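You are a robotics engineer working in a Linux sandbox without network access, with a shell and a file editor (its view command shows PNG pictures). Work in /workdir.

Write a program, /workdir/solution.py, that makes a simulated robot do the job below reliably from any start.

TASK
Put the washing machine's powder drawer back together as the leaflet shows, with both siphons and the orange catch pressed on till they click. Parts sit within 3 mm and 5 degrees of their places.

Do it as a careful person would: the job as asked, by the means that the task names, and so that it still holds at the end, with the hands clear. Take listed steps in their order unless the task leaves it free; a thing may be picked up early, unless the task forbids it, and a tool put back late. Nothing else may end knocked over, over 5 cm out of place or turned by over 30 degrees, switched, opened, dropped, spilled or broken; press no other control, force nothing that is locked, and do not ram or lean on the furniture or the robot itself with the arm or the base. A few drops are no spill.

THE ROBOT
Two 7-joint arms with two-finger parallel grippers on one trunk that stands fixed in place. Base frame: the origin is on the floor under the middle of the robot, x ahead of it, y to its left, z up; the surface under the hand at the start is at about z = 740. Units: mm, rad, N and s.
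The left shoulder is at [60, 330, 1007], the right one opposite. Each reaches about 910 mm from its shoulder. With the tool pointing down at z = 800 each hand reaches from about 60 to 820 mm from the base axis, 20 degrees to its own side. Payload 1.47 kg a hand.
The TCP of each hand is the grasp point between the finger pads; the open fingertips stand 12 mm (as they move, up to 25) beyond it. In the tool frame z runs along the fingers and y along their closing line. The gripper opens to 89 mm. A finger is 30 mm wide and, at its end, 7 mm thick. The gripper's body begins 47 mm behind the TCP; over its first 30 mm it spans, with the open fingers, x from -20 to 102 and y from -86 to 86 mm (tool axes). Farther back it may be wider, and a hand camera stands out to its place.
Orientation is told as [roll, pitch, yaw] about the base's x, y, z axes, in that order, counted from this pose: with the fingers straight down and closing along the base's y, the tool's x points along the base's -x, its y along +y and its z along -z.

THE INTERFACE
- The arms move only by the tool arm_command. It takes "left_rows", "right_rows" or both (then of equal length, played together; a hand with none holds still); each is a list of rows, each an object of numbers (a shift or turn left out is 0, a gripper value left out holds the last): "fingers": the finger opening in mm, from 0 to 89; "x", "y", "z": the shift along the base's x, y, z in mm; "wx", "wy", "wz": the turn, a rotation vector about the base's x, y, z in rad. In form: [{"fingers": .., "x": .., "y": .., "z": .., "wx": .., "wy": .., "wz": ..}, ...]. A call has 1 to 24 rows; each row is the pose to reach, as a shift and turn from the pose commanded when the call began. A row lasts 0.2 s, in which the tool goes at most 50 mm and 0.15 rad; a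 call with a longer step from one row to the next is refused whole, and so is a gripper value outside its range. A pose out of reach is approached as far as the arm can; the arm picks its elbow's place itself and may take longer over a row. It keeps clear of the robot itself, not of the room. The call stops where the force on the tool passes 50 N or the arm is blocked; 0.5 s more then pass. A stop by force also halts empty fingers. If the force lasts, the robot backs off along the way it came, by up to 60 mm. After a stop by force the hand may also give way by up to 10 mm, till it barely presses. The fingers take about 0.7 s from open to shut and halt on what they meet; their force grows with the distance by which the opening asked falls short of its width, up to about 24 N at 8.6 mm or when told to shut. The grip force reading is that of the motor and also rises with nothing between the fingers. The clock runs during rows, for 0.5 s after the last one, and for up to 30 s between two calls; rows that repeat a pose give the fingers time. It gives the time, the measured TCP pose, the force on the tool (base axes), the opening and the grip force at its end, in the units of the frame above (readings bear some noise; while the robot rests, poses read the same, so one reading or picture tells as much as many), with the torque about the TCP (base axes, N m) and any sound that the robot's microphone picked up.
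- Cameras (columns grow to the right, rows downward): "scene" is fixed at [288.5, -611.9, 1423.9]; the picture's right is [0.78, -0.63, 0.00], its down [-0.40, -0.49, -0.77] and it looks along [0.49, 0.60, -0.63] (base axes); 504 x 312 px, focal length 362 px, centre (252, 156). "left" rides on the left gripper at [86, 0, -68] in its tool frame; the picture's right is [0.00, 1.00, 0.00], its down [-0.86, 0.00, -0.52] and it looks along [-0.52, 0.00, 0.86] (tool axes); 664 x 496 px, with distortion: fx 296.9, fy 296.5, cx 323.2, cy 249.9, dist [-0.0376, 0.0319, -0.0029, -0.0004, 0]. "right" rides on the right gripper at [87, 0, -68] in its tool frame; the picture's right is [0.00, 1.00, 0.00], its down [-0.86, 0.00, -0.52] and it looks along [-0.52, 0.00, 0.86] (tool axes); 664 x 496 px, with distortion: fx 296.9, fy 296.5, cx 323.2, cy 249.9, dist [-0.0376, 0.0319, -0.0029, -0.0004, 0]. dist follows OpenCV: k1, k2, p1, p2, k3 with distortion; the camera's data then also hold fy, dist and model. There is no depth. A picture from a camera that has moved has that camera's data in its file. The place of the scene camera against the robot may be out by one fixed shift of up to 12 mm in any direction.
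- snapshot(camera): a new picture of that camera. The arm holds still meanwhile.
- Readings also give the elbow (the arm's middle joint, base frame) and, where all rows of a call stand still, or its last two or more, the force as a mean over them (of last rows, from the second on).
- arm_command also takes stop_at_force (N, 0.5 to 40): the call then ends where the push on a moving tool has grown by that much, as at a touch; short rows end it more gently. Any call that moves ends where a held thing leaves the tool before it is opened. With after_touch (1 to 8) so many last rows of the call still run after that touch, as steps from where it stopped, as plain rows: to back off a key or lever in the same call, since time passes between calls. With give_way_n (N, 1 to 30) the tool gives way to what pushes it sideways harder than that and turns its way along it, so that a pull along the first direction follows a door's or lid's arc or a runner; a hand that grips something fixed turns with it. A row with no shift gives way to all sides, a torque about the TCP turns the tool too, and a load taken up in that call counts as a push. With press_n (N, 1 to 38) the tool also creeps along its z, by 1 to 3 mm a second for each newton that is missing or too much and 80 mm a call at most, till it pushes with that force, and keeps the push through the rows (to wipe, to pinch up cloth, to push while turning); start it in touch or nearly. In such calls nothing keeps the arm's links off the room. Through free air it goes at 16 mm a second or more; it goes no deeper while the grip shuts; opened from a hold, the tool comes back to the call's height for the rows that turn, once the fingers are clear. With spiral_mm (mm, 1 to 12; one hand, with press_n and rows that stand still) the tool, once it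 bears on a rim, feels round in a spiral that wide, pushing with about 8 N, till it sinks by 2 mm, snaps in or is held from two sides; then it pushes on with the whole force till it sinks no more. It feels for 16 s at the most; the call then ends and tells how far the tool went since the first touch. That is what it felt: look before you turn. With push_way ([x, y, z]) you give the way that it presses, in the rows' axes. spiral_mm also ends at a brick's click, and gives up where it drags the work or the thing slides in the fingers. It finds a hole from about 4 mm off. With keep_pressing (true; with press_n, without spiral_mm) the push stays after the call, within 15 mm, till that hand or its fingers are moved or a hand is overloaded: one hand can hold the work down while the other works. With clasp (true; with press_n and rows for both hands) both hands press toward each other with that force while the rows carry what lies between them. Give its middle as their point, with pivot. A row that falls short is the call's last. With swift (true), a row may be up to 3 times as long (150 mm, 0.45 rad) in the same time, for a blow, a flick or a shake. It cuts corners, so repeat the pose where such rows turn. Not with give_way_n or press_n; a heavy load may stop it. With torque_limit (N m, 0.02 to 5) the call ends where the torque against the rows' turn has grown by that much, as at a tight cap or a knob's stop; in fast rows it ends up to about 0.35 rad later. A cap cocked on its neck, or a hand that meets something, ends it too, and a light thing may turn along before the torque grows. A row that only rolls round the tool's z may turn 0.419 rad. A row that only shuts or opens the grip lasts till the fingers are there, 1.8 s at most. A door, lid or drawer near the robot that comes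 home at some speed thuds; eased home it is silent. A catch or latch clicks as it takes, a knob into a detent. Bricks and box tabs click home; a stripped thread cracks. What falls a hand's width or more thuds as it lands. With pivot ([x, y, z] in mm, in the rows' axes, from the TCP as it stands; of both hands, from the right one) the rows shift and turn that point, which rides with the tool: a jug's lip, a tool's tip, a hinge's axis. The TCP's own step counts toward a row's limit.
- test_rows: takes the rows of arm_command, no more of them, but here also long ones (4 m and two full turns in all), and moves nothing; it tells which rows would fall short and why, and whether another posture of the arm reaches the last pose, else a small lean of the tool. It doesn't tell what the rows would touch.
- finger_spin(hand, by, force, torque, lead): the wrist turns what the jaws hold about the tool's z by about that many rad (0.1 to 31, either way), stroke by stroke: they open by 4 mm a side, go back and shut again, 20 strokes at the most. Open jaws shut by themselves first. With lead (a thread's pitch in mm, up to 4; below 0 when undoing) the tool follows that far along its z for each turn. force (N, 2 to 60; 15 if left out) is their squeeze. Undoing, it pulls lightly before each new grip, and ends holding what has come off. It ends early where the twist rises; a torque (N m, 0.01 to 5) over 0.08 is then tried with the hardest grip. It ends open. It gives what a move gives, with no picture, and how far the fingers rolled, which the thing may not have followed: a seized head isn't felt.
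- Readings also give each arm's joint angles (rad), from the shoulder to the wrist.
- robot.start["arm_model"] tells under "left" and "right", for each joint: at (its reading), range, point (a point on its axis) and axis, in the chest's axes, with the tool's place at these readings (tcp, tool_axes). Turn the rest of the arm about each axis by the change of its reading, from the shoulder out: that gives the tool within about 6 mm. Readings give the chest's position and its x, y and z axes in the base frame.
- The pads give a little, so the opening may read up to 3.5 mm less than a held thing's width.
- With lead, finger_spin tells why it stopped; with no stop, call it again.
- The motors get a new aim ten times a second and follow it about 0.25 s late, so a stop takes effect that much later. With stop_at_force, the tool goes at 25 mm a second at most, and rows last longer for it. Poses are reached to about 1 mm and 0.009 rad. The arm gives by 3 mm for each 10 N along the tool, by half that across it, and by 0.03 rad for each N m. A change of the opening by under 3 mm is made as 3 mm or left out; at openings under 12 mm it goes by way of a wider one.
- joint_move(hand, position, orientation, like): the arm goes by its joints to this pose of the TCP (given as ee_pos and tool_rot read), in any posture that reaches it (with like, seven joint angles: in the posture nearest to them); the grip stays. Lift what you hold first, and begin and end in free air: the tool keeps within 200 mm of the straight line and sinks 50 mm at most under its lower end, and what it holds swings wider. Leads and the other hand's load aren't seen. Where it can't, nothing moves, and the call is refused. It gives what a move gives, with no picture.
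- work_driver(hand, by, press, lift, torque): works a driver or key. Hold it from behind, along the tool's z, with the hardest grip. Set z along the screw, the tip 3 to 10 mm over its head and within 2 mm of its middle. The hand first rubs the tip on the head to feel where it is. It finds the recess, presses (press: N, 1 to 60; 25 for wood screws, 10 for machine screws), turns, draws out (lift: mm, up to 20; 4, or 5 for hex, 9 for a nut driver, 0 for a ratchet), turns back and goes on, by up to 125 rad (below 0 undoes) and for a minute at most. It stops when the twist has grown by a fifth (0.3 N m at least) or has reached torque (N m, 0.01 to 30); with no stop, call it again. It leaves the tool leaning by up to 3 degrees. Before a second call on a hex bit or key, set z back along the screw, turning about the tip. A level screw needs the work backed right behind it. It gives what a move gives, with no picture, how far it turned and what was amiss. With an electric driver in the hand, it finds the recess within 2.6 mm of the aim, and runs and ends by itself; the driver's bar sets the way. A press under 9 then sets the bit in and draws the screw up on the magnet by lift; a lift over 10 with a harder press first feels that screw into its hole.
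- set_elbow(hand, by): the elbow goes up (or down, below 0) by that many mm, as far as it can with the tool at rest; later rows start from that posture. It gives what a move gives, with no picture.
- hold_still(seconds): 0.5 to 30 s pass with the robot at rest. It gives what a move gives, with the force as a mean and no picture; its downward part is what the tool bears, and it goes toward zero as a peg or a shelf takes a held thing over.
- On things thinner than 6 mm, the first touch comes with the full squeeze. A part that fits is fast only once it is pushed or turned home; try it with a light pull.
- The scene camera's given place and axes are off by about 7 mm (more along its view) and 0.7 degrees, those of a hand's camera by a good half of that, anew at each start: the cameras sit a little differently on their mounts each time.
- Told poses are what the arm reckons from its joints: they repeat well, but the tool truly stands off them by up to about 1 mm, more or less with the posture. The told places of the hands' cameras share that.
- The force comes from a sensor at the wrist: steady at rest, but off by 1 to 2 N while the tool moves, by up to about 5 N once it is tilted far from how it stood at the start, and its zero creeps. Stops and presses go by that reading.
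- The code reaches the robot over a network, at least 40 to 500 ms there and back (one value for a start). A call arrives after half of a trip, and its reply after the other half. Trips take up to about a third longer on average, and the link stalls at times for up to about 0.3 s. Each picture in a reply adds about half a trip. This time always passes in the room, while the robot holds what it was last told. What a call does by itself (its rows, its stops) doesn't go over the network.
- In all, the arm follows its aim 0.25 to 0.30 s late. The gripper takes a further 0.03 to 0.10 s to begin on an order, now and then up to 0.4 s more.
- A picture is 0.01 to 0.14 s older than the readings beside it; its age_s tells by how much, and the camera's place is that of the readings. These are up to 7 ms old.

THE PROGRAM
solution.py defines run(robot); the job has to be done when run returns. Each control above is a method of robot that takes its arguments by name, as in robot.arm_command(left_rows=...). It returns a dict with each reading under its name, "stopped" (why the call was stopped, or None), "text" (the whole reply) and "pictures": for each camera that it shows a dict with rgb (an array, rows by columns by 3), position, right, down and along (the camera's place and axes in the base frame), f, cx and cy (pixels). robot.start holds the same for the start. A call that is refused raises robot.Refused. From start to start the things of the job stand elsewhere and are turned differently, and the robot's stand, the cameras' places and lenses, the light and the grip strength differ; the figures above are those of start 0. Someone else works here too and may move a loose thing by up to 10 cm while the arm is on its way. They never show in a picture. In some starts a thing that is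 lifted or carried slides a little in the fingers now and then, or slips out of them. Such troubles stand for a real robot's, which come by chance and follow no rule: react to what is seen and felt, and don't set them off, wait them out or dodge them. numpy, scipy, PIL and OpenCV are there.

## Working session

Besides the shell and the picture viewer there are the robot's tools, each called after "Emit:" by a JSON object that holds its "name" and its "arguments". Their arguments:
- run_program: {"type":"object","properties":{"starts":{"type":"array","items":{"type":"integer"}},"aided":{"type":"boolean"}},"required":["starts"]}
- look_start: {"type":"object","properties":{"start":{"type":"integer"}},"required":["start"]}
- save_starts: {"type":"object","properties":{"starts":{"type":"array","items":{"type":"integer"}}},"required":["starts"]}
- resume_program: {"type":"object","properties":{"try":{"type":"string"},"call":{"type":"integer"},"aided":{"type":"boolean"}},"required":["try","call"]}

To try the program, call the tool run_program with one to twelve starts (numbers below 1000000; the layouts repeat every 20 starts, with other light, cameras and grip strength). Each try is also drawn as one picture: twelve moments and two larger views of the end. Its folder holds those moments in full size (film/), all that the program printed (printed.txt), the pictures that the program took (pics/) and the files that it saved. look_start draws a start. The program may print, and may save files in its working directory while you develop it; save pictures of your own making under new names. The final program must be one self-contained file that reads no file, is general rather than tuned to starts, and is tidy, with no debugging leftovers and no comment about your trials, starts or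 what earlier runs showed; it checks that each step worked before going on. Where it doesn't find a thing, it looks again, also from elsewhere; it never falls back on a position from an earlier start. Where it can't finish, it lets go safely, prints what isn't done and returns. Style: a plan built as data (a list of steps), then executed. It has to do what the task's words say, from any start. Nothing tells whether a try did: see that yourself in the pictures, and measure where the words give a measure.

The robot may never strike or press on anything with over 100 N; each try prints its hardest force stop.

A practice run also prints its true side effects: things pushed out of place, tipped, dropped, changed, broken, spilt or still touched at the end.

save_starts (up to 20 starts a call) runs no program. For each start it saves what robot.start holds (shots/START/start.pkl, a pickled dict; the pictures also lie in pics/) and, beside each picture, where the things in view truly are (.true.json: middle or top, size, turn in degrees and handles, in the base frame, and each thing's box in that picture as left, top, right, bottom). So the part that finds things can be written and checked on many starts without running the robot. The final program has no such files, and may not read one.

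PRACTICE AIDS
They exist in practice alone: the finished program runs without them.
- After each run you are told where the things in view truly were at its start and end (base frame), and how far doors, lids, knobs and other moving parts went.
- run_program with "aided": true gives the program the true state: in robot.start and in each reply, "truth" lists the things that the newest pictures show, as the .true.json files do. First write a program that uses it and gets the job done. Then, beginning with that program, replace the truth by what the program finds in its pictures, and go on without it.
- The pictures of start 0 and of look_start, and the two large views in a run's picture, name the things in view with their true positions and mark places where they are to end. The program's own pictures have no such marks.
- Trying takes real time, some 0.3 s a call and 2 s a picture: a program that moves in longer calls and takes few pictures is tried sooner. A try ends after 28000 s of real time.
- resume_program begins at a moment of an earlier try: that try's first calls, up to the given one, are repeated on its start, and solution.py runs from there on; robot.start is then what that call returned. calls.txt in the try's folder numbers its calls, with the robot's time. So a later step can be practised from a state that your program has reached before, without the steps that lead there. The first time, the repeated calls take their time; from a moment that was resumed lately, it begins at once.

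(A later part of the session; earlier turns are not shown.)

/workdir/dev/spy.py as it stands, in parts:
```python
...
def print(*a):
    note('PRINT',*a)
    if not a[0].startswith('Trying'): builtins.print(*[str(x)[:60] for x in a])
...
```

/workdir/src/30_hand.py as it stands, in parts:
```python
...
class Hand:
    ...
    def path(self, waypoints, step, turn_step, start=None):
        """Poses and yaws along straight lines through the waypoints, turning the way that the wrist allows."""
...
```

```bash
cd /workdir && cat src/20_vision.py; cat dev/spy.py dev/drop.py dev/sub.py; cat dev/brief.sh dev/drops.sh; cat build.sh
```

```text
# ---------------------------------------------------------------- pictures

# Each colour is a stretch in the plane of log(red / green) and log(blue / green).
# The last one lies between two others and takes no pixels from them.
COLOURS = {
    "wood": ((0.09, -0.15), (0.2, -0.3)), "grey": ((0.0, -0.03), (-0.07, 0.1)),
    "pale blue": ((-0.2, 0.19), (-0.26, 0.23)), "teal": ((-0.27, 0.03), (-1.0, 0.05)),
    "blue": ((-0.1, 0.29), (-1.2, 0.85)), "green": ((-0.25, -0.17), (-1.6, -1.1)),
    "purple": ((0.07, 0.22), (0.5, 0.95)), "orange": ((0.35, -0.45), (0.75, -1.3)),
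    "yellow": ((0.12, -0.55), (0.3, -1.6)), "paper": ((-0.03, 0.04), (0.06, -0.09)),
}


class View:
    """One picture, rid of its lens's distortion, with what may hide things in it."""

    def __init__(self, picture, hand):
        self.hand, self.screens, self.told = hand, [], np.eye(4)
        self.told[:3] = np.transpose([picture[key] for key in ("right", "down", "along", "position")])
        self.told = pose(self.told[:3, 3], turn_of(self.told))
        self.focal, self.centre = picture["f"], np.array([picture["cx"], picture["cy"]])
        self.size = np.array(picture["rgb"].shape[1::-1])
        lens, pinhole = (np.array([[self.focal, 0, self.centre[0]], [0, fy, self.centre[1]], [0, 0, 1.0]])
                         for fy in (picture.get("fy", self.focal), self.focal))
        maps = cv2.initUndistortRectifyMap(lens, np.array(picture.get("dist", np.zeros(5)), float), None, pinhole,
                                           tuple(self.size), cv2.CV_32FC1)
        self.image = cv2.GaussianBlur(sample(picture["rgb"].astype(np.float32), np.dstack(maps)), (0, 0), 0.6).clip(0, 255)

    @property
    def camera(self):
        return self.told @ self.hand.mount_error

    def pixels(self, C):
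        """Projects points given in the camera's frame."""
        return C[..., :2] / np.maximum(C[..., 2:], 1.0) * self.focal + self.centre

    def inside(self, uv):
        return ((uv > 6) & (uv < self.size - 7)).all(-1)

    def cells(self, uv):
        """Row and column of the nearest pixel."""
        return tuple((uv[..., k] + 0.5).clip(0, self.size[k] - 1).astype(int) for k in (1, 0))

    def at(self, image, points):
        """An image's values where points of the base frame appear in it."""
        return image[self.cells(self.pixels(apply(inv(self.camera), points)))]

    def shows(self, points, screens=()):
        """Which points of the base frame lie in the picture with nothing before them."""
        camera = self.camera
        shown = self.inside(self.pixels(apply(inv(camera), points)))
        for T, solid in (*self.screens, *screens):
            back = inv(T)
            shown[shown] = ~solid.hides(apply(back, camera[:3, 3]), apply(back, points[shown]))
        return shown

    @cached_property
    def masks(self):
        """For each of COLOURS, the pixels nearest to it, with the light's tint taken from the wooden top."""
        logs = np.log(self.image + 4)
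        chroma = logs[..., ::2] - logs[..., 1:2]
        wood = (np.abs(chroma - (0.14, -0.22)) < 0.11).all(2) & (self.image[..., 1] > 90)
        chroma -= (np.median(chroma[wood], 0) if wood.mean() > 0.03 else np.array([0.14, -0.22])) - (0.105, -0.17)
        distances = []
        for a, b in np.array(list(COLOURS.values()), np.float32):
            t = ((chroma - a) @ (b - a) / ((b - a) @ (b - a))).clip(0, 1)
            distances.append(norm(chroma - a - t[..., None] * (b - a), axis=2))
        return dict(zip(COLOURS, distances <= np.min(distances[:-1], 0)))

    @cached_property
    def contours(self):
        """The edge pixels, and which of eight directions each one faces."""
        soft = cv2.GaussianBlur(255 * (self.image / 255) ** 0.7, (0, 0), 0.6)
        dx, dy = cv2.Sobel(soft, -1, 1, 0), cv2.Sobel(soft, -1, 0, 1)
        angle = np.arctan2(2 * (dx * dy).sum(2), (dx * dx - dy * dy).sum(2)) / 2
        return cv2.Canny(soft.astype(np.uint8), 14, 28, L2gradient=True) > 0, angle * 8 / np.pi % 8

    def slopes(self, uv, normal, span):
        """How sharply the colour changes at every half pixel along each normal, span pixels to either side."""
        line = uv[:, None] + np.arange(-span - 1, span + 1.1, 0.5)[:, None] * normal[:, None]
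        aside = normal[:, None, ::-1] * (1.2, -1.2)
        colours = sum(sample(self.image, line + k * aside) for k in (-1, 0, 1)) / 3
        return norm(colours[:, 2:] - colours[:, :-2], axis=2)

    def edge_terms(self, C, along):
        """For edge points in the camera's frame: pixel, normal, pixels per mm across it, foreshortening."""
        depth = np.maximum(C[..., 2:], 1.0)
        xy = C[..., :2] / depth
        tangent = along[..., :2] - xy * along[..., 2:]
        length = norm(tangent, axis=-1, keepdims=True) + 1e-9
        normal = tangent[..., ::-1] / length * np.array([1, -1], C.dtype)
        gain = np.concatenate([normal, -(normal * xy).sum(-1, keepdims=True)], -1) * self.focal / depth
        return self.pixels(C), normal, gain, length[..., 0]

    def outline(self, shape, T, screens=()):
        """Pixel, normal, pixels per mm and place in the camera's frame of the shape's edge points that show."""
        M = inv(self.camera) @ T
        index = shape.visible(inv(M)[:3, 3])
        index = index[self.shows(apply(T, shape.lifted[index]), screens)]
        C = apply(M, shape.points[index])
        *terms, length = self.edge_terms(C, shape.along[index] @ M[:3, :3].T)
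        return [term[length > 0.25] for term in (*terms, C)]


def sample(image, uv):
    uv = uv.astype(np.float32)
    return cv2.remap(image, uv[..., 0], uv[..., 1], cv2.INTER_CUBIC, borderMode=cv2.BORDER_REPLICATE)


# ---------------------------------------------------------------- fitting a shape near a known pose


def twist_rows(gain, points):
    return np.concatenate([gain, np.cross(points, gain)], -1)


class Edges:
    """The pictures' edges about a shape's outline, and how a small move along and about frame shifts it."""

    def __init__(self, shape, T, views, frame, span, screens):
        slopes, by_shape, by_camera = [np.zeros((0, 4 * span + 3))], [np.zeros((0, 6))], [np.zeros((0, 6))]
        for view in views:
            uv, normal, gain, C = view.outline(shape, T, screens)
            if len(uv):
                K = inv(frame) @ view.camera
                slopes.append(view.slopes(uv, normal, span))
                by_shape.append(twist_rows(gain @ K[:3, :3].T, apply(K, C)))
                by_camera.append(-twist_rows(gain, C))
        slope, self.by_shape, self.by_camera = np.vstack(slopes), np.vstack(by_shape), np.vstack(by_camera)
        before, at, after = slope[:, :-2], slope[:, 1:-1], slope[:, 2:]
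        self.span, self.count, self.sharpness = span, len(slope), at * ((at > before) & (at >= after))
        between = (self.sharpness > 0) * 0.25 * (before - after) / np.minimum(before - 2 * at + after, -1e-6)
        self.offsets = np.arange(-span, span + 0.1, 0.5) + between
        self.weights = np.clip((self.sharpness - 2) / 7, 0, 1)

    def search(self, slack):
        """The move within slack that lays most of the outline on edges, by a swarm that draws together."""
        rng = np.random.default_rng(0)
        rows = rng.permutation(self.count)[:400]
        J, marks = (self.by_shape[rows] * slack).astype(np.float32), np.sqrt(self.weights[rows]).astype(np.float32)
        swarm, stiff = rng.normal(size=(6000, 6)) * rng.uniform(0.2, 1.3, (6000, 1)), J.T @ J / len(J)
        wide = np.pad(marks, ((0, 0), (13, 13)))
        for blur in (2.5, 2, 1.5, 1.2, 1, 0.8, 0.7):
            bell = np.exp(-0.5 * (np.arange(-12, 13) / 2 / blur) ** 2)
            merit = np.max([b * wide[:, k:k + marks.shape[1] + 2] for k, b in enumerate(bell)], 0)
            cells = np.clip(2 * (swarm.astype(np.float32) @ J.T + self.span) + 1.5, 0, merit.shape[1] - 1).astype(int)
            score = merit[np.arange(len(J)), cells].mean(1) - 0.006 * (swarm ** 2).sum(1)
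            best = swarm[np.argsort(-score)[:60]]
            stir = rng.multivariate_normal(np.zeros(6), inv(stiff * 2 / blur ** 2 + 4 * np.eye(6)), 1500)
            swarm = np.vstack([best, np.repeat(best, 25, axis=0) + stir])
        return best[0] * slack

    def solve(self, J, reach, slack, strain):
        """A least-squares step onto the nearest edges, against the springs of slack, and its score."""
        merit = np.minimum(self.sharpness, 25) * np.exp(-0.5 * (self.offsets / reach) ** 2)
        nearest = np.arange(self.count), merit.argmax(1)
        offset, weight = self.offsets[nearest], self.weights[nearest] * (merit[nearest] > 0.3)
        step = robust_step(J, offset, weight, reach, slack, strain)
        return step, float(np.mean(np.sqrt(weight) * np.exp(-0.5 * ((offset - J @ step) / 0.6) ** 2)))


def robust_step(J, offset, weight, reach, slack, strain):
    springs, step = np.diag(np.asarray(slack, float) ** -2), np.zeros(J.shape[1])
    for _ in range(3):
        w = weight / (1 + ((offset - J @ step) / (0.45 * reach)) ** 2)
        step = np.linalg.solve(J.T @ (J * w[:, None]) + springs, J.T @ (w * offset) - springs @ strain)
    return step


def moved(T, frame, step):
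    return frame @ pose(step[:3], step[3:]) @ inv(frame) @ T


@dataclass
class Sighting:
    T: np.ndarray
    score: float = 0.0  # the share of the outline that lies on edges
    count: int = 0      # how many points of the outline show


def fit(shape, T, views, slack, screens=(), frame=None, search=True):
    """Moves a shape onto the pictures' edges, as far along and about the axes of frame as slack allows."""
    frame, strain = shift(*apply(T, shape.middle)) if frame is None else frame, np.zeros(6)
    for reach in (None, 1.5, 1.2, 1, 0.8)[0 if search else 1:]:
        edges = Edges(shape, T, views, frame, 6 if reach else 45, screens)
        if edges.count < 20:
            return Sighting(T)
        step, score = edges.solve(edges.by_shape, reach, slack, strain) if reach else (edges.search(slack), 0.0)
        T, strain = moved(T, frame, step), strain + step
    return Sighting(T, score, edges.count)


def calibrate(hand, shape, T, views, screens):
    """Finds how the hand's camera truly sits on its mount, from several views of one standing shape."""
    slack, strain = (4, 4, 4, 0.01, 0.01, 0.01, 20, 20, 0.002, 1e-4, 1e-4, 0.2), np.zeros(12)
    marks = (shape.middle + np.vstack([np.eye(3), -np.eye(3)]) * (100, 60, 25)).repeat(3, axis=0)
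    gain = np.tile(np.diag([10.0, 10, 5]), (6, 1))
    seen = [(view, fit(shape, T, [view], (6, 6, 6, 0.01, 0.01, 0.03), screens)) for view in views]
    seen = [(view, apply(inv(view.camera) @ found.T, marks)) for view, found in seen if found.score > 0.45]
    if len(seen) < 3:
        return Sighting(T)
    for reach in (None, None, None, 1.5, 1.2, 1, 0.8):
        if reach:
            edges = Edges(shape, T, views, T, 6, screens)
            step, score = edges.solve(np.hstack([edges.by_camera, edges.by_shape]), reach, slack, strain)
        else:
            placed = [inv(view.camera) @ T for view, _ in seen]
            J = np.block([[-twist_rows(gain, apply(M, marks)), twist_rows(gain @ M[:3, :3], marks)] for M in placed])
            offset = np.concatenate([(gain * (C - apply(M, marks))).sum(1) for (_, C), M in zip(seen, placed)])
            step = robust_step(J, offset, np.ones(len(J)), 25, slack, strain)
        T, strain = moved(T, T, step[6:]), strain + step
        hand.mount_error = hand.mount_error @ pose(step[:3], step[3:6])
    return Sighting(T, score, edges.count)


# ---------------------------------------------------------------- finding a thing anywhere in a region


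class Clues:
    """What one picture offers for a thing of one colour, leaving out the edges of the things known."""

    def __init__(self, view, colour, known):
        self.view, self.back, self.mask = view, inv(view.camera), view.masks[colour]
        edges, bearing = view.contours
        taken = np.zeros(edges.shape, np.uint8)
        for T, shape in known:
            uv, normal, gain, _ = view.outline(shape, T)
            run = normal[:, ::-1] * (1, -1) * norm(gain[:, :2], axis=1, keepdims=True) * np.median(shape.spacing) * 0.6
            cv2.polylines(taken, np.stack([uv - run, uv + run], 1).round().astype(np.int32), False, 1, 2)
        solid = cv2.morphologyEx(self.mask.astype(np.uint8), cv2.MORPH_OPEN, np.ones((2, 2)))
        edges = edges & (cv2.dilate(solid, np.ones((5, 5))) > 0) & (taken == 0)
        self.far = np.stack([cv2.distanceTransform(
            (~(edges & (np.abs((bearing - k + 4) % 8 - 4) < 1.1))).astype(np.uint8), cv2.DIST_L2, 5).clip(0, 99)
            for k in range(8)])

    def nearness(self, points, tolerance):
        """How near to an edge each point of the base frame appears, and whether it is in the picture."""
        C = apply(self.back, points)
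        uv = self.view.pixels(C)
        far = self.far.min(0)[self.view.cells(uv)] * C[:, 2] / self.view.focal
        return np.exp(-0.5 * (far / tolerance) ** 2), self.view.inside(uv)

    def match(self, shape, poses, tolerance, pull):
        """For many poses at once: outline on edges, outline in view, filling in colour, filling in view, pull."""
        view, M = self.view, (self.back @ poses).astype(np.float32)
        turn, at = M[:, :3, :3].transpose(0, 2, 1), M[:, None, :3, 3]
        index = shape.outlines[((-(turn @ M[:, :3, 3:])[..., 0] - shape.middle) @ DIRECTIONS.T).argmax(1)]
        C = shape.points.astype(np.float32)[index] @ turn + at
        uv, normal, gain, _ = view.edge_terms(C, shape.along.astype(np.float32)[index] @ turn)
        bearing = np.round(np.arctan2(normal[..., 1], normal[..., 0]) * 8 / np.pi).astype(int) % 8
        far, shown = self.far[(bearing, *view.cells(uv))], view.inside(uv)
        weight = shown / (1 + (far * C[..., 2] / view.focal / tolerance) ** 2)
        filling = view.pixels(shape.filling.astype(np.float32) @ turn + at)
        within = view.inside(filling)
        sums = [weight.sum(1), shown.sum(1), (self.mask[view.cells(filling)] & within).sum(1), within.sum(1)]
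        if pull:
            behind, ahead = (self.far[(bearing, *view.cells(uv + k * normal))] for k in (-1.5, 1.5))
            middle = shape.middle @ turn + at[:, 0]
            J = twist_rows(gain @ self.back[:3, :3], (C - middle[:, None]) @ self.back[:3, :3])
            weighted = (J * weight[..., None] ** 2).transpose(0, 2, 1)
            sums += [weighted @ J, weighted @ (far * np.clip((behind - ahead) / 2, -1, 1))[..., None]]
        return sums


def judge(clues, shape, poses, tolerance, slack=None):
    """Scores many poses; with slack, also pulls each one a step toward the edges."""
    chunks = np.array_split(poses, len(poses) // 3000 + 1)
    sums = [[sum(terms) for terms in zip(*(c.match(shape, chunk, tolerance, slack is not None) for c in clues))]
            for chunk in chunks]
    on_edges, outline, coloured, filling, *pull = (np.concatenate(terms) for terms in zip(*sums))
    score = on_edges / (outline + 20) * (0.3 + 0.7 * coloured / (filling + 1))
    if pull:
        step = np.linalg.solve(pull[0] + np.diag(np.asarray(slack, float) ** -2), pull[1])[..., 0]
        middle, poses = poses[:, :3, :3] @ shape.middle + poses[:, :3, 3], poses.copy()
        poses[:, :3, :3] = Rotation.from_rotvec(step[:, 3:]).as_matrix() @ poses[:, :3, :3]
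        poses[:, :3, 3] = middle + step[:, :3] - poses[:, :3, :3] @ shape.middle
    return score, poses


def guesses(shape, clues, region, rests, count):
    """Random poses that put some edge of the shape where all pictures have one: on its rests, or else any."""
    rng = np.random.default_rng(0)
    spots, weight = rng.uniform(*region, (200000, 3)), 1.0
    for clue in clues:
        near, shown = clue.nearness(spots, 2 + shape.radius / 20)
        weight = weight * np.where(shown, near + 0.01, 0.1)
    spots = spots[rng.choice(len(spots), count, p=weight / weight.sum())]
    if rests is None:
        poses, free = pose(turn=Rotation.from_quat(rng.normal(size=(count, 4))).as_rotvec()), slice(3)
    else:
        poses, free = spin(rng.uniform(0, 2 * np.pi, count)) @ rests[rng.integers(len(rests), size=count)], slice(2)
    touch = (poses[:, :3, :3] @ shape.points[rng.integers(len(shape.points), size=count), :, None])[..., 0]
    poses[:, free, 3] = (spots - touch)[:, free]
    return poses


def find(thing, views, region, known, rests, tumbled=False):
    """The likeliest pose of a thing in a region, among the known things: on one of its rests or, if tumbled, anyhow."""
    shape, clues = thing.shape, [Clues(view, thing.colour, known) for view in views]
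    poses, reach = guesses(shape, clues, region, rests, 20000), 2 + shape.radius / 8
    slack = (4, 4, 4, 0.2, 0.2, 0.2) if tumbled else (4, 4, 0.01, 1e-4, 1e-4, 0.1)
    if tumbled:
        poses = np.concatenate([poses, guesses(shape, clues, region, None, 60000)])
    rounds = [(1.0, 2500), (1.0, 2000), (0.7, 1200), (0.7, 800), (0.5, 500), (0.5, 400), (0.3, 300), (0.2, 200)]
    for number, (share, keep) in enumerate(rounds):
        score, poses = judge(clues, shape, poses, max(reach * share, 1.2), slack if number else None)
        if tumbled and number > 2:
            score *= footing(shape, poses, known, 2 + reach * share)
        poses = poses[np.argsort(-score)[:keep]]
    finalists = []
    for T in poses:
        if len(finalists) < 4 and all(thing.apart(T, other) > 3 + shape.radius / 10 for other in finalists):
            finalists.append(T)
    finalists += [T for T in finalists[0] @ thing.mistaken_for if tumbled or abs(T[2, 2] - finalists[0][2, 2]) < 0.1]
    slack = (2, 2, 2, 0.04, 0.04, 0.04) if tumbled else (3, 3, 2, 0.005, 0.005, 0.04)
    return max((refit(thing, T, views, slack, known, tumbled) for T in finalists), key=evidence)


def clearance(solid, poses, known):
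    """The gap between a solid, at each of its poses, and the table or the nearest of the known things."""
    return np.min([solid.lowest(poses) - TABLE_Z, *(other.gaps(solid, inv(T) @ poses) for T, other in known)], 0)


def footing(shape, poses, known, tolerance):
    """Near 1 for the poses in which a shape rests on something, less where it floats or sinks in."""
    return 1 / (1 + (clearance(shape, poses, known) / (2 * tolerance)) ** 4)


def refit(thing, T, views, slack, known, tumbled=False):
    """A fit, marked down where the colour is wrong or a tumbled thing couldn't lie so."""
    sighting = fit(thing.shape, T, views, slack, known)
    filling, hits = apply(sighting.T, thing.shape.filling), []
    for view in views:
        shown = filling[view.shows(filling, known)]
        hits += list(view.at(view.masks[thing.colour], shown))
    sighting.score *= min(1.0, 0.2 + 1.2 * np.mean(hits)) if hits else 0.5
    if tumbled:
        sighting.score *= footing(thing.shape, sighting.T[None], known, 3)[0]
    if thing.clicks:
        sighting.score *= 1 + 0.2 * socket_vote(sighting.T, views, known)
    return sighting


def socket_vote(T, views, known):
    """From -1 to 1: whether the underside has the dark middle of a socket, in the views that show it."""
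    votes = []
    for view in views:
        ray = unit((T - view.camera)[:3, 3])
        across = np.multiply.outer((-7.5, -1.5, 1.5, 7.5), unit(np.cross(T[:3, 2], ray)))
        points = (apply(T, np.outer(np.arange(-1, 3.1, 0.5), (0, 0, 1)))[:, None] + across).reshape(-1, 3)
        if T[:3, 2] @ ray > 0.25 and view.shows(points - 2 * T[:3, 2], known).all():
            light = view.at(view.image.max(2), points).reshape(-1, 4) + 1
            votes.append(np.tanh((0.76 - (light[:, 1:3].mean(1) / light[:, ::3].min(1)).min()) / 0.08))
    return np.mean(votes) if votes else 0.0


def evidence(sighting):
    return (sighting.score - 0.24) * (np.sqrt(sighting.count) if sighting.score > 0.24 else 1)




# ================================================================ DEV ONLY
import pickle, time, traceback, builtins
LIMIT=480; LOG=[]; LF=open('log.txt','w'); DEPTH=[0]; S=type('S',(),dict(job=None,robot=None,truth={}))
def note(*a): builtins.print('  '*DEPTH[0]+' '.join(str(x) for x in a),file=LF,flush=True)
def print(*a):
    note('PRINT',*a)
    if not a[0].startswith('Trying'): builtins.print(*[str(x)[:60] for x in a])
def fmt(T): return f"{T[:3,3].round(1)} {np.degrees(turn_of(T)).round(1)}"
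class Spy:
    def __init__(s,r): s.r=r; s.start=r.start; s.Refused=r.Refused; s.n=0; s.last=r.start; s.t=0
    def __getattr__(s,k):
        def f(**kw):
            if s.n>LIMIT: raise KeyError('too long')
            s.n+=1; was=s.last; s.last=r=getattr(s.r,k)(**kw); s.t=r.get('t',s.t)
            for t in r.get('truth') or []: S.truth[t['name']]=t
            for x in r['text'].split('\n'):
                if x.startswith('heard') or 'stopped' in x and 'as was asked' not in x or 'out of reach' in x or 'short' in x or 'spiral_mm' in kw and not x.startswith(('left_','right_','chest','t:','left joints','right joints')): note('!!',s.n,x[:170])
            if k=='joint_move' and s.n>20: note('!! unfold',kw['hand'],np.round(was[kw['hand']+'_joint angles'],1),np.round(r[kw['hand']+'_joint angles'],1))
            return r
        return f
def name_of(x):
    if isinstance(x,(Thing,Hand)): return x.name
    if isinstance(x,Way): return f"<{x.action} {x.cost:.0f} {name_of(x.grip)} at {x.target[:3,3].round()}"+(f" next {name_of(x.next_grip)}" if x.next_grip is not None else '')+">"
    if isinstance(x,np.void): return f"grip(w{x['width']:.0f}/{x['opening']:.0f} tip{apply(x['G'],(0,0,tip_depth(x['width']))).round()} z{x['G'][:3,2].round(2)} c{x['cost']:.0f})"
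    if isinstance(x,(int,float,bool,np.bool_)): return str(x)
    if isinstance(x,Sighting): return f"{x.score:.2f}/{x.count}"
    return '.'
def where(t):
    if t.T is None: return '-'
    r=S.truth.get({'blue tray':'blue parts tray','teal tray':'teal parts tray','tub':'small washing tub','leaflet':'drawer leaflet'}.get(t.name,t.name)); s=f"{t.centre.round().astype(int)} lean {np.degrees(lean_of(t.T)):.0f} yaw {np.degrees(yaw_of(t.T)):.0f}"
    return s+(f" | err {(t.centre-r['centre']).round().astype(int)} {r['tilt']} {r['yaw']:.0f}" if r else '')
def trace(cls,name,after=None,before=True):
    old=getattr(cls,name)
    def new(self,*a,**k):
        if before: note(f"{name}({', '.join(name_of(x) for x in a)}) #{S.robot.n}")
        DEPTH[0]+=before
        try: r=old(self,*a,**k)
        finally: DEPTH[0]-=before
        if after: after(self,r,*a)
        return r
    setattr(cls,name,new)
for n in 'survey stage install examine put_aside set_down hand_over insert press take withdraw inspect drag'.split():
    if hasattr(Job,n): trace(Job,n)
trace(Job,'calibrate',lambda s,r,h:note('  mount',fmt(h.mount_error),'drawer',fmt(s.drawer.T)),False)
def quiet(r,t):
    if not r or 'update' not in [f.name for f in traceback.extract_stack()]: return False
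    q=S.truth.get(t.name); return q is None or norm((t.centre-q['centre'])[:2])<3
trace(Job,'accept',lambda s,r,t,g,*a:quiet(r,t) or note('accept' if r else 'REJECT',t.name,name_of(g),where(t)),False)
trace(Job,'berth',lambda s,r:note('berth',fmt(r)),False)
trace(Job,'in_place',lambda s,r,p:norm(p.centre-apply(s.goal(p),p.shape.middle))<25 and note('in_place',r,fmt(shift(*-p.shape.middle)@inv(s.goal(p))@p.T@pose(p.shape.middle))),False)
trace(Job,'lower',lambda s,r,h,p,t:note('lower',r,fmt(inv(s.goal(p))@p.T)),False)
trace(Job,'route',lambda s,r,h,*a:r is None and note('NO ROUTE',h.name,fmt(a[-1]@DOWN)),False)
def _fd(old):
    def new(s,v,k):
        T=s.drawer.T; r=old(s,v,k); note('drawer by',v.hand.name,name_of(r),fmt(inv(T)@r.T)); return r
    return new
Job.follow_drawer=_fd(Job.follow_drawer)
def _rg(old):
    def new(s,h,vs):
        G=h.grip['G'].copy(); S.fits=[]; r=old(s,h,vs); F=shift(z=tip_depth(h.opening)-6); note('regauge',r,S.fits,fmt(inv(F)@inv(h.grip['G'])@G@F)); return r
    return new
Job.regauge=_rg(Job.regauge); S.fits=[]
_fit=fit
def fit(*a,**k):
    r=_fit(*a,**k); S.fits.append(name_of(r)); return r
def _look(s,v,h):
    LOG.append(dict(tag=' '.join(f.name for f in traceback.extract_stack() if f.name not in('new','<module>'))[-70:],hand=h.name,pic=S.robot.last['pictures'][h.name],tool=h.T.copy(),mount_error=h.mount_error.copy(),screens=[(T,x.lo,x.hi) for T,x in v.screens],truth=S.robot.last.get('truth'),
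        things={t.name:t.T for t in [s.drawer,*s.trays,*s.parts,*s.bystanders]},lost=[t.name for t in s.things if t.lost],fitted=[p.name for p in s.parts if p.fitted],call=S.robot.n))
trace(Job,'look',_look,False)
_run=run
def run(robot):
    np.set_printoptions(suppress=True,linewidth=200); S.robot=Spy(robot)
    try: _run(S.robot)
    except Exception as e: note(traceback.format_exc()); builtins.print('CRASH',repr(e)[:100])
    try:
        S.robot.n=0; S.robot.snapshot(camera='scene'); q=S.truth.get('powder drawer')
        if q:
            D=shift(*q['centre'][:2],740)@spin(np.radians(q['yaw']))@shift(-4.15)
            note('FINAL',*[f"{p.name[-6:]}:{(apply(inv(D),S.truth[p.name]['centre'])-p.place-p.shape.middle).round().astype(int)}t{S.truth[p.name]['tilt']}" for p in make_parts(None,None) if p.name in S.truth])
    finally: note('END t',S.robot.t,'cpu',time.process_time(),'pics',len(LOG)); pickle.dump(LOG,open('out.pkl','wb'))


# ================================================================ DEV ONLY: drops on purpose, to practise recovery
DROPPED={}; CHANCE=0.6
_command=Hand.command
def command(self,rows,**o):
    if not hasattr(S,'rng'): S.rng=np.random.default_rng(int(S.robot.start['pictures']['scene']['rgb'].sum()))
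    p=self.load; names=[f.name for f in traceback.extract_stack()]
    if isinstance(p,Part) and 'travel' in names and 'insert' in names and 'gauge' not in names and len(rows)>6 and p.name not in DROPPED:
        far=[k for k,r in enumerate(rows[:-1]) if np.hypot(r['x'],r['y'])>15]
        if far and S.rng.random()<CHANCE:
            DROPPED[p.name]=1; k=int(S.rng.choice(far)); rows=[dict(r) for r in rows[:k+3]]; rows[max(k-1,0)]['fingers']=min(self.opening+12,89)
            note('DROP',p.name,'row',k); _command(self,rows,**o); r=_command(self,[{'fingers':0.}]); r['text']+=' the held thing left the tool'; r['stopped']='dropped'; return r
    return _command(self,rows,**o)
Hand.command=command
_carry_out=carry_out
def carry_out(job,step):
    if step.name.startswith('fit'):
        step.attempts=5; S.robot.n0=S.robot.n
        if not _carry_out(job,step):
            print('FAILED',step.name)
            try: job.withdraw()
            except Trouble: pass
        return True
    return _carry_out(job,step)
import glob
def sub(a,b,n=1):
    hits=[f for f in glob.glob('/workdir/src/*.py')+['/workdir/dev/spy.py'] if a in open(f).read()]
    assert len(hits)==1,(a,hits); s=open(hits[0]).read(); assert s.count(a)==n,(a,s.count(a)); open(hits[0],'w').write(s.replace(a,b))
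#!/bin/bash
# the notable lines of run logs
for d in "$@"; do echo "== $d"; grep -E 'PRINT|FINAL|END|NO ROUTE|REJECT|!!|hand_over|set_down|put_aside|Error|File|accept (leaflet|tub)|lower False|regauge False|in_place False' /workdir/runs/$d/log.txt | grep -v -E 'heard: snap|first touch|it sank and' | sed 's/^ *//; s/Trying to //' | cut -c1-${W:-170} | uniq -c | sed 's/^ *1 //' | (head -${N:-22}; echo ...; tail -3); done
#!/bin/bash
cd /workdir/runs; for r in "$@"; do echo == $r; awk '/DROP|slipped/{w=1} w&&/^ *accept/{print; w=0} /FAILED|FINAL|END|hand_over|set_down|drag|Error|force/{print} /PRINT Try/&&!/slipped/{print}' $r/log.txt | sed 's/^ *//; s/PRINT Trying to //; s/accept/landed/; s/grip(\([^ ]*\) tip[^z]*z/(\1 z/g' | cut -c1-${W:-135} | uniq -c | sed 's/^ *1 //' | head -${N:-40}; done
#!/bin/bash
cd /workdir; cat src/[1-7]*.py "$@" > solution.py; python3 -c "import ast;ast.parse(open('solution.py').read())"; wc -l solution.py
```

```bash
cd /workdir && ls runs | tail -12; ls runs/021_start112 runs/021_start112/film; sed -n 200,275p runs/021_start112/calls.txt | cut -c1-200
```

```text
019_start46
019_start47
020_start45
020_start46
020_start47
021_start109
021_start110
021_start111
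021_start112
021_start113
021_start114
022_start112
runs/021_start112:
calls.txt
film
film.png
pics
printed.txt
solution.py

runs/021_start112/film:
00_0s.png
01_99s.png
02_212s.png
03_434s.png
04_893s.png
05_1233s.png
06_1688s.png
07_2317s.png
08_3164s.png
09_3694s.png
10_4312s.png
11_4927s.png
200 529.5 s arm_command
201 531.6 s arm_command
202 531.9 s test_rows
203 535.0 s arm_command
204 538.6 s joint_move
205 543.3 s arm_command
206 543.6 s snapshot
207 547.3 s arm_command
208 550.5 s arm_command
209 550.9 s snapshot
210 555.1 s arm_command
211 555.5 s snapshot
212 562.4 s arm_command
213 562.7 s snapshot
214 566.3 s arm_command
215 567.8 s arm_command
216 570.0 s arm_command
217 571.1 s arm_command
218 576.4 s arm_command
219 576.8 s test_rows
220 580.6 s arm_command
221 580.9 s snapshot
222 581.6 s snapshot
223 583.6 s arm_command
224 583.9 s snapshot
225 585.7 s arm_command
226 588.2 s arm_command
227 589.6 s arm_command
228 591.4 s arm_command
229 608.9 s arm_command
230 626.0 s arm_command
231 628.6 s arm_command
232 628.9 s snapshot
233 629.7 s snapshot
234 631.7 s arm_command
235 632.0 s snapshot
236 633.6 s arm_command
237 636.0 s arm_command
238 637.5 s arm_command
239 639.2 s arm_command
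240 656.7 s arm_command
241 673.7 s arm_command
242 676.2 s arm_command
243 676.5 s snapshot
244 677.2 s snapshot
245 679.3 s arm_command
246 679.7 s snapshot
247 681.4 s arm_command
248 683.8 s arm_command
249 685.3 s arm_command
250 686.9 s arm_command
251 704.4 s arm_command
252 721.5 s arm_command
253 724.0 s arm_command
254 724.4 s test_rows
255 728.2 s arm_command
256 733.8 s arm_command
257 735.2 s arm_command
258 736.5 s arm_command
259 738.3 s arm_command
260 741.1 s arm_command
261 741.4 s snapshot
262 746.9 s arm_command
263 747.2 s snapshot
264 751.6 s arm_command
265 755.9 s arm_command
266 756.3 s snapshot
267 759.8 s arm_command
268 761.3 s arm_command
269 766.1 s joint_move
270 767.4 s arm_command
271 767.7 s snapshot
272 770.1 s arm_command
273 770.4 s snapshot
274 772.6 s arm_command
275 772.9 s snapshot
```

```bash
cd /workdir && cat dev/lib.py; ls runs/021_start112/pics | sed -n 40,110p | tr '\n' ' '
```

```text
import pickle,sys,numpy as np,cv2,types,time,glob,json
src=''.join(open(f).read() for f in sorted(glob.glob('/workdir/src/[1-7]*.py')))
exec(src)
np.set_printoptions(suppress=True,precision=2,linewidth=160)
def fmt(T): return f"{T[:3,3].round(2)} {np.degrees(turn_of(T)).round(2)}"
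def load(run): return pickle.load(open(f'/workdir/runs/{run}/out.pkl','rb'))
def view_of(l,mount=None):
    v=View(l['pic'],types.SimpleNamespace(mount_error=l['mount_error'] if mount is None else mount,name=l['hand']) if l['hand'] else None)
    v.screens=[(s[0],Solid(np.stack([s[1],s[2]],-1))) for s in l['screens']]; v.tool=l['tool']; return v
def truth_of(l,name):
    r=next((t for t in l['truth'] if t['name']==name),None)
    if r is None: return None
    T=shift(*r['centre'][:2],r['foot_top_z'][0])@spin(np.radians(r['yaw']))
    return T@shift(-4.15) if name=='powder drawer' else T
def overlay(v,items,scale=2,crop=None,gain=1):
    im=cv2.resize(np.clip(v.image*float(gain),0,255).astype(np.uint8),None,fx=scale,fy=scale,interpolation=cv2.INTER_CUBIC); allp=[]
    for shape,T,col,screens in items:
        uv=(v.outline(shape,T,screens)[0]+.5)*scale-.5; allp.append(uv)
        for p in uv: cv2.circle(im,(int(p[0]*16),int(p[1]*16)),10,col,-1,cv2.LINE_AA,4)
    if crop=='auto':
        P=np.vstack(allp); a=np.maximum(P.min(0)-20,0).astype(int); b=(P.max(0)+20).astype(int); im=im[a[1]:b[1],a[0]:b[0]]
    elif crop: im=im[crop[1]*scale:crop[3]*scale,crop[0]*scale:crop[2]*scale]
    return im
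def sheet(ims,path,cols=2):
    h=max(i.shape[0] for i in ims); w=max(i.shape[1] for i in ims); W=np.zeros((h*((len(ims)+cols-1)//cols),w*cols,3),np.uint8)
    for k,i in enumerate(ims): W[k//cols*h:k//cols*h+i.shape[0],k%cols*w:k%cols*w+i.shape[1]]=i
    cv2.imwrite(path,W[...,::-1])
def zoom(v,c,r,n=300,items=(),gamma=.7):
    C=apply(inv(v.camera),[c]); u=v.pixels(C)[0]; s=r*v.focal/C[0,2]; k=n/(2*s)
    im=cv2.warpAffine(v.image,np.array([[k,0,n/2-k*u[0]],[0,k,n/2-k*u[1]]]),(n,n),flags=cv2.INTER_CUBIC).clip(0,255); im=(255*(im/255.)**gamma).astype(np.uint8)
    for shape,T,col in items:
        for p in (v.outline(shape,T)[0]-u)*k+n/2: cv2.circle(im,(int(p[0]*16),int(p[1]*16)),10,col,-1,cv2.LINE_AA,4)
    return im
OLD=['010_start2','010_start3','010_start4','011_start20','011_start21','011_start25','011_start26','011_start27','011_start28','011_start29','011_start30']
069_right.png 073_left.json 073_left.png 076_left.json 076_left.png 080_left.json 080_left.png 084_right.json 084_right.png 086_right.json 086_right.png 090_right.json 090_right.png 094_left.json 094_left.png 096_left.json 096_left.png 1001_left.json 1001_left.png 1008_left.json 1008_left.png 100_right.json 100_right.png 1011_left.json 1011_left.png 1013_left.json 1013_left.png 1019_left.json 1019_left.png 1022_left.json 1022_left.png 1024_left.json 1024_left.png 102_right.json 102_right.png 1030_left.json 1030_left.png 1033_left.json 1033_left.png 1035_left.json 1035_left.png 1041_left.json 1041_left.png 1044_left.json 1044_left.png 1046_left.json 1046_left.png 1052_left.json 1052_left.png 1056_left.json 1056_left.png 1058_left.json 1058_left.png 1064_left.json 1064_left.png 1067_left.json 1067_left.png 1069_left.json 1069_left.png 106_right.json 106_right.png 1075_left.json 1075_left.png 1078_left.json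 1078_left.png 1080_left.json 1080_left.png 1086_left.json 1086_left.png 1089_left.json 1089_left.png 
```

```bash
cd /workdir/runs/021_start112/pics && ls | grep png | awk -F_ '$1>=205 && $1<=276' | sort -n | tr '\n' ' '; cd /workdir; python3 - <<'E'
import cv2,numpy as np,glob,os
fs=sorted([f for f in glob.glob('/workdir/runs/021_start112/pics/*.png') if 205<=int(os.path.basename(f).split('_')[0])<=267],key=lambda f:int(os.path.basename(f).split('_')[0]))
print([os.path.basename(f) for f in fs])
sel=[f for f in fs if int(os.path.basename(f).split('_')[0]) in (213,221,222,224,243,246)]
ims=[]
for f in sel:
    im=cv2.imread(f); cv2.putText(im,os.path.basename(f),(5,20),0,.6,(0,0,255),2); ims.append(im)
W=np.vstack([np.hstack(ims[k:k+2]) for k in range(0,6,2)]); cv2.imwrite('/tmp/a.png',W)
E
```

```text
205_right.png 207_right.png 211_right.png 213_right.png 215_right.png 217_right.png 222_left.png 231_right.png 232_left.png 245_left.png 249_left.png 251_left.png 253_left.png 262_right.png 263_left.png 265_left.png 274_right.png 275_left.png ['205_right.png', '207_right.png', '211_right.png', '213_right.png', '215_right.png', '217_right.png', '222_left.png', '231_right.png', '232_left.png', '245_left.png', '249_left.png', '251_left.png', '253_left.png', '262_right.png', '263_left.png', '265_left.png']Traceback (most recent call last):
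  File "<stdin>", line 8, in <module>
    return _nx.concatenate(arrs, 1, dtype=dtype, casting=casting)
           ~~~~~~~~~~~~~~~^^^^^^^^^^^^^^^^^^^^^^^^^^^^^^^^^^^^^^^
ValueError: need at least one array to concatenate
```

View /tmp/a.png

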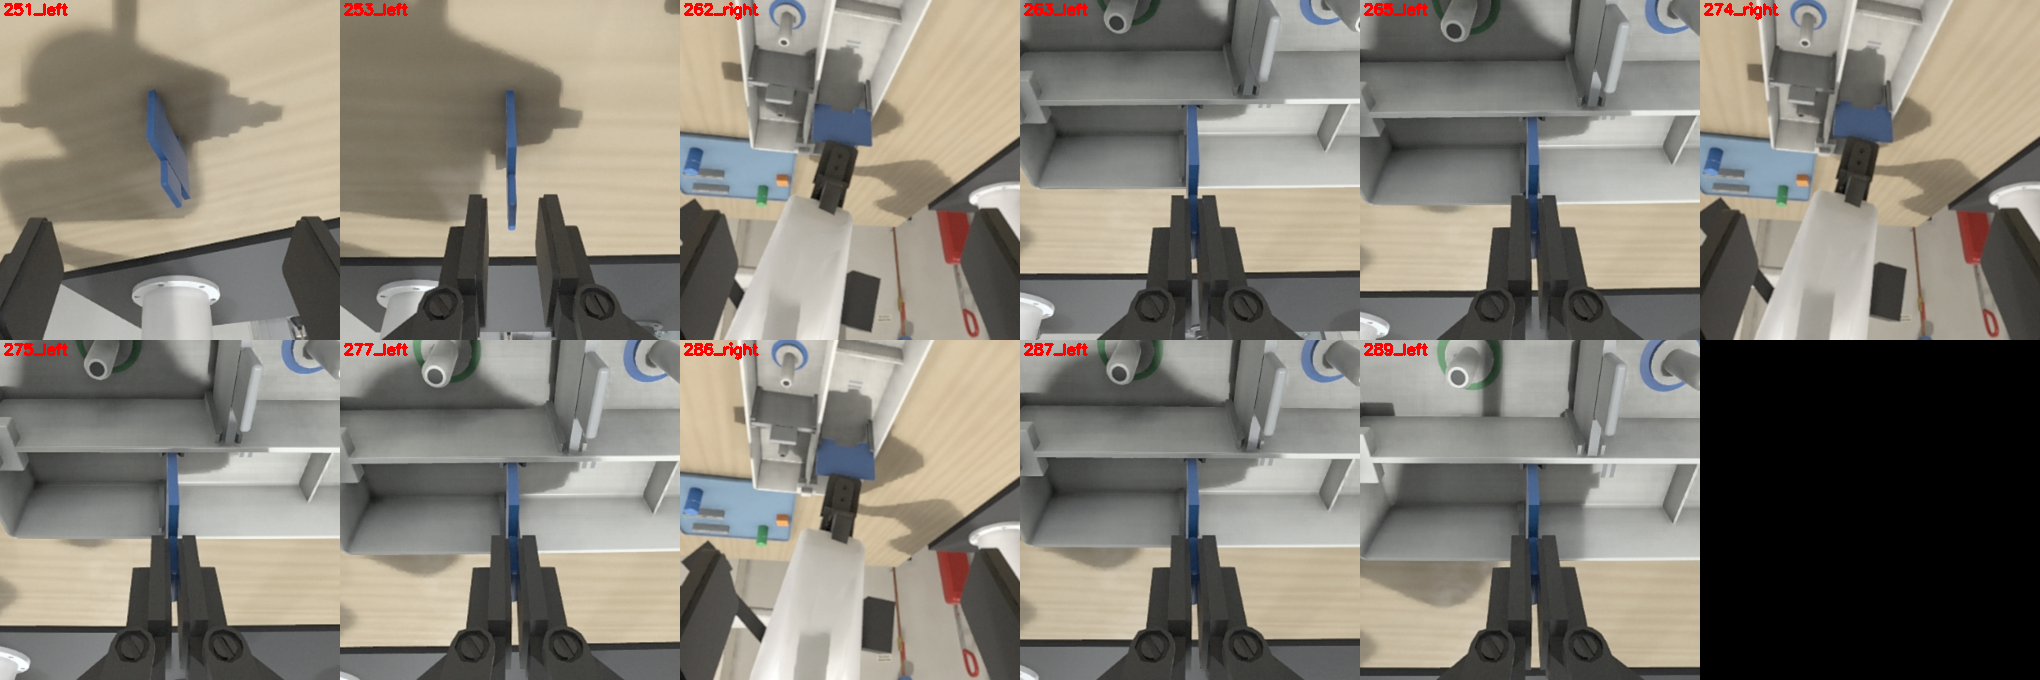

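```bash
cd /workdir && cat > dev/peek.py <<'E'
import numpy as np
def run(robot):
    r=robot.start
    for k in ('left_ee_pos','left_tool_rot','left_ft_force','left_ft_torque','left_width','right_ee_pos'): print(k,r.get(k))
    print(r['text'][:600])
    for cam in ('right','left','scene'):
        q=robot.snapshot(camera=cam)
    for t in q.get('truth') or []:
        if t['name'] in ('powder drawer','liquid gate','lane divider'): print(t)
E
cp dev/peek.py solution.py
```

```text
(no output)
```

Emit:
{"name": "resume_program", "arguments": {"try": "021_start112", "call": 228, "aided": true}}

```text
start 112: the program ran to its end; ended at 593 s after 3 calls; force stops 0; side effects: dd gate is still touched; picture: runs/023_start112/film.png
truly, at the start (base frame, mm): powder drawer middle [517.0, 27.0, 769.0], turned 143.0 degrees; liquid gate middle [660.0, 390.0, 775.0], turned -90.0 degrees; lane divider middle [660.0, 320.0, 775.0], turned -90.0 degrees; dosing insert middle [540.0, -245.0, 776.0], turned -90.0 degrees; softener lid middle [645.0, -255.0, 756.0], turned -90.0 degrees; drawer front middle [595.0, -355.0, 780.0], turned -90.0 degrees; softener siphon middle [660.0, 250.0, 763.0], turned -90.0 degrees; bleach siphon middle [560.0, 380.0, 763.0], turned -90.0 degrees; release catch middle [523.0, 323.0, 751.0], turned 9.0 degrees; blue parts tray middle [615.0, 320.0, 749.0], turned -90.0 degrees
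truly, at the end (base frame, mm): powder drawer middle [500.0, 16.0, 769.0], turned -90.0 degrees; liquid gate middle [468.0, 49.0, 776.0], turned -90.0 degrees; lane divider middle [532.0, 24.0, 775.0], turned -90.0 degrees; dosing insert middle [540.0, -245.0, 776.0], turned -90.0 degrees; softener lid middle [645.0, -255.0, 756.0], turned -90.0 degrees; drawer front middle [595.0, -355.0, 780.0], turned -90.0 degrees; softener siphon middle [660.0, 250.0, 763.0], turned -90.0 degrees; bleach siphon middle [560.0, 380.0, 763.0], turned -90.0 degrees; release catch middle [523.0, 323.0, 751.0], turned 9.0 degrees; teal parts tray middle [595.0, -290.0, 746.0], turned -90.0 degrees; blue parts tray middle [615.0, 320.0, 749.0], turned -90.0 degrees; drawer leaflet middle [854.0, 25.0, 873.0], turned -88.0 degrees
left_ee_pos [473.6, 50.4, 818.5]
left_tool_rot [0.005, -0.222, -3.138]
left_ft_force [-0.2, -0.1, 0.8]
left_ft_torque [0.06, 0.0, -0.01]
left_width 4.0
right_ee_pos [495.1, -85.6, 958.8]
t: 591.4
left_ee_pos: [473.6, 50.4, 818.5]
left_tool_rot: [0.005, -0.222, -3.138]
left_ft_force: [-0.2, -0.1, 0.8]
left_ft_torque: [0.06, 0.0, -0.01]
left_width: 4.0
left_gripper_force: 23.6
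left_joint angles: [0.065, 0.48, 0.536, 1.906, -0.134, 1.005, 0.66]
left_elbow: [232.9, 292.1, 1245.9]
right_ee_pos: [495.1, -85.6, 958.8]
right_tool_rot: [0.0, -0.504, 1.777]
right_ft_force: [-0.5, 0.3, -0.4]
right_ft_torque: [0.01, -0.04, -0.03]
right_width: 88.8
right_gripper_force: 0.1
right_joint angles: [-0.007, 0.07, 0.332, 2.059, 0.567, 1.031, 1.386]
right_elbow: [130.1, -313.1, 1296.0]
left joints
{'name': 'powder drawer', 'centre': [500.0, 16.0, 769.0], 'size': [258.0, 130.0, 58.0], 'yaw': -90.0, 'tilt': 0, 'foot_top_z': [740.0, 798.0]}
{'name': 'liquid gate', 'centre': [468.0, 49.0, 776.0], 'size': [4.0, 59.0, 62.0], 'yaw': -90.0, 'tilt': 2, 'foot_top_z': [744.0, 808.0]}
{'name': 'lane divider', 'centre': [532.0, 24.0, 775.0], 'size': [4.0, 59.0, 62.0], 'yaw': -90.0, 'tilt': 0, 'foot_top_z': [744.0, 806.0]}
```

Emit:
{"name": "resume_program", "arguments": {"try": "021_start112", "call": 255, "aided": true}}

```text
start 112: the program ran to its end; ended at 730 s after 3 calls; force stops 0; side effects: dd gate is still touched; picture: runs/024_start112/film.png
truly, at the start (base frame, mm): powder drawer middle [517.0, 27.0, 769.0], turned 143.0 degrees; liquid gate middle [660.0, 390.0, 775.0], turned -90.0 degrees; lane divider middle [660.0, 320.0, 775.0], turned -90.0 degrees; dosing insert middle [540.0, -245.0, 776.0], turned -90.0 degrees; softener lid middle [645.0, -255.0, 756.0], turned -90.0 degrees; drawer front middle [595.0, -355.0, 780.0], turned -90.0 degrees; softener siphon middle [660.0, 250.0, 763.0], turned -90.0 degrees; bleach siphon middle [560.0, 380.0, 763.0], turned -90.0 degrees; release catch middle [523.0, 323.0, 751.0], turned 9.0 degrees; blue parts tray middle [615.0, 320.0, 749.0], turned -90.0 degrees
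truly, at the end (base frame, mm): powder drawer middle [496.0, 17.0, 769.0], turned -88.0 degrees; liquid gate middle [463.0, 49.0, 804.0], turned -88.0 degrees; lane divider middle [527.0, 26.0, 775.0], turned -88.0 degrees; dosing insert middle [540.0, -245.0, 776.0], turned -90.0 degrees; softener lid middle [645.0, -255.0, 756.0], turned -90.0 degrees; drawer front middle [595.0, -355.0, 780.0], turned -90.0 degrees; teal parts tray middle [595.0, -290.0, 746.0], turned -90.0 degrees; blue parts tray middle [615.0, 320.0, 749.0], turned -90.0 degrees; drawer leaflet middle [854.0, 25.0, 873.0], turned -88.0 degrees
left_ee_pos [466.7, 50.2, 843.8]
left_tool_rot [0.005, -0.095, -3.1]
left_ft_force [0.0, 0.6, -0.2]
left_ft_torque [0.02, -0.01, 0.02]
left_width 4.0
right_ee_pos [470.0, -404.8, 1019.9]
t: 728.2
left_ee_pos: [466.7, 50.2, 843.8]
left_tool_rot: [0.005, -0.095, -3.1]
left_ft_force: [0.0, 0.6, -0.2]
left_mean force: [0.05, 0.52, -0.11]
left_ft_torque: [0.02, -0.01, 0.02]
left_width: 4.0
left_gripper_force: 23.4
left_joint angles: [0.169, 0.314, 0.436, 2.037, -0.093, 0.894, 0.695]
left_elbow: [190.0, 284.9, 1270.9]
right_ee_pos: [470.0, -404.8, 1019.9]
right_tool_rot: [0.002, 0.0, 3.139]
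right_ft_force: [-0.7, 0.2, -0.4]
right_mean force: [-0.7, -0.25, -0.2]
right_ft_torque: [-0.02, -0.1, 0.0]
right_width: 88.8
right_gripper_force: 0.1
right_joint angles: [-0.199, -0.206, 0.017, 
{'name': 'powder drawer', 'centre': [496.0, 17.0, 769.0], 'size': [258.0, 130.0, 58.0], 'yaw': -88.0, 'tilt': 0, 'foot_top_z': [740.0, 798.0]}
{'name': 'liquid gate', 'centre': [463.0, 49.0, 804.0], 'size': [4.0, 59.0, 62.0], 'yaw': -88.0, 'tilt': 0, 'foot_top_z': [772.0, 835.0]}
{'name': 'lane divider', 'centre': [527.0, 26.0, 775.0], 'size': [4.0, 59.0, 62.0], 'yaw': -88.0, 'tilt': 0, 'foot_top_z': [744.0, 806.0]}
```

```bash
cd /workdir/runs/021_start112/pics && cat 262_right.json; ls | grep png | sort -n | head -120 | tr '\n' ' '
```

```text
{"position": [517.5, -191.5, 975.5], "right": [-0.9786, -0.2056, 0.001], "down": [-0.1015, 0.4877, 0.8672], "along": [-0.1788, 0.8484, -0.4981], "f": 296.9, "cx": 323.2, "cy": 249.9, "fy": 296.5, "dist": [-0.0376, 0.0319, -0.0029, -0.0004, 0], "model": "radial", "age_s": 0.021}000_left.png 000_right.png 000_scene.png 006_left.png 008_left.png 011_left.png 016_right.png 018_right.png 021_right.png 026_right.png 039_left.png 042_left.png 044_left.png 048_left.png 052_left.png 056_right.png 060_right.png 063_right.png 067_right.png 069_right.png 073_left.png 076_left.png 080_left.png 084_right.png 086_right.png 090_right.png 094_left.png 096_left.png 100_right.png 102_right.png 106_right.png 108_right.png 111_right.png 113_right.png 117_left.png 127_right.png 128_left.png 130_left.png 143_left.png 145_left.png 147_left.png 151_left.png 153_left.png 161_left.png 163_left.png 166_left.png 169_left.png 171_left.png 173_left.png 177_left.png 186_right.png 189_right.png 193_right.png 205_right.png 207_right.png 211_right.png 213_right.png 215_right.png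 217_right.png 222_left.png 231_right.png 232_left.png 245_left.png 249_left.png 251_left.png 253_left.png 262_right.png 263_left.png 265_left.png 274_right.png 275_left.png 277_left.png 286_right.png 287_left.png 289_left.png 305_left.png 307_left.png 310_left.png 316_left.png 318_left.png 320_left.png 324_right.png 326_right.png 328_right.png 333_right.png 340_right.png 342_right.png 345_right.png 347_right.png 351_right.png 353_right.png 355_right.png 357_right.png 360_right.png 362_right.png 364_right.png 367_right.png 370_left.png 373_left.png 376_left.png 383_left.png 386_left.png 389_left.png 395_left.png 398_left.png 402_left.png 408_left.png 411_left.png 413_left.png 420_left.png 423_left.png 425_left.png 431_left.png 434_left.png 436_left.png 443_left.png 446_left.png 448_left.png 454_left.png 457_left.png 
```

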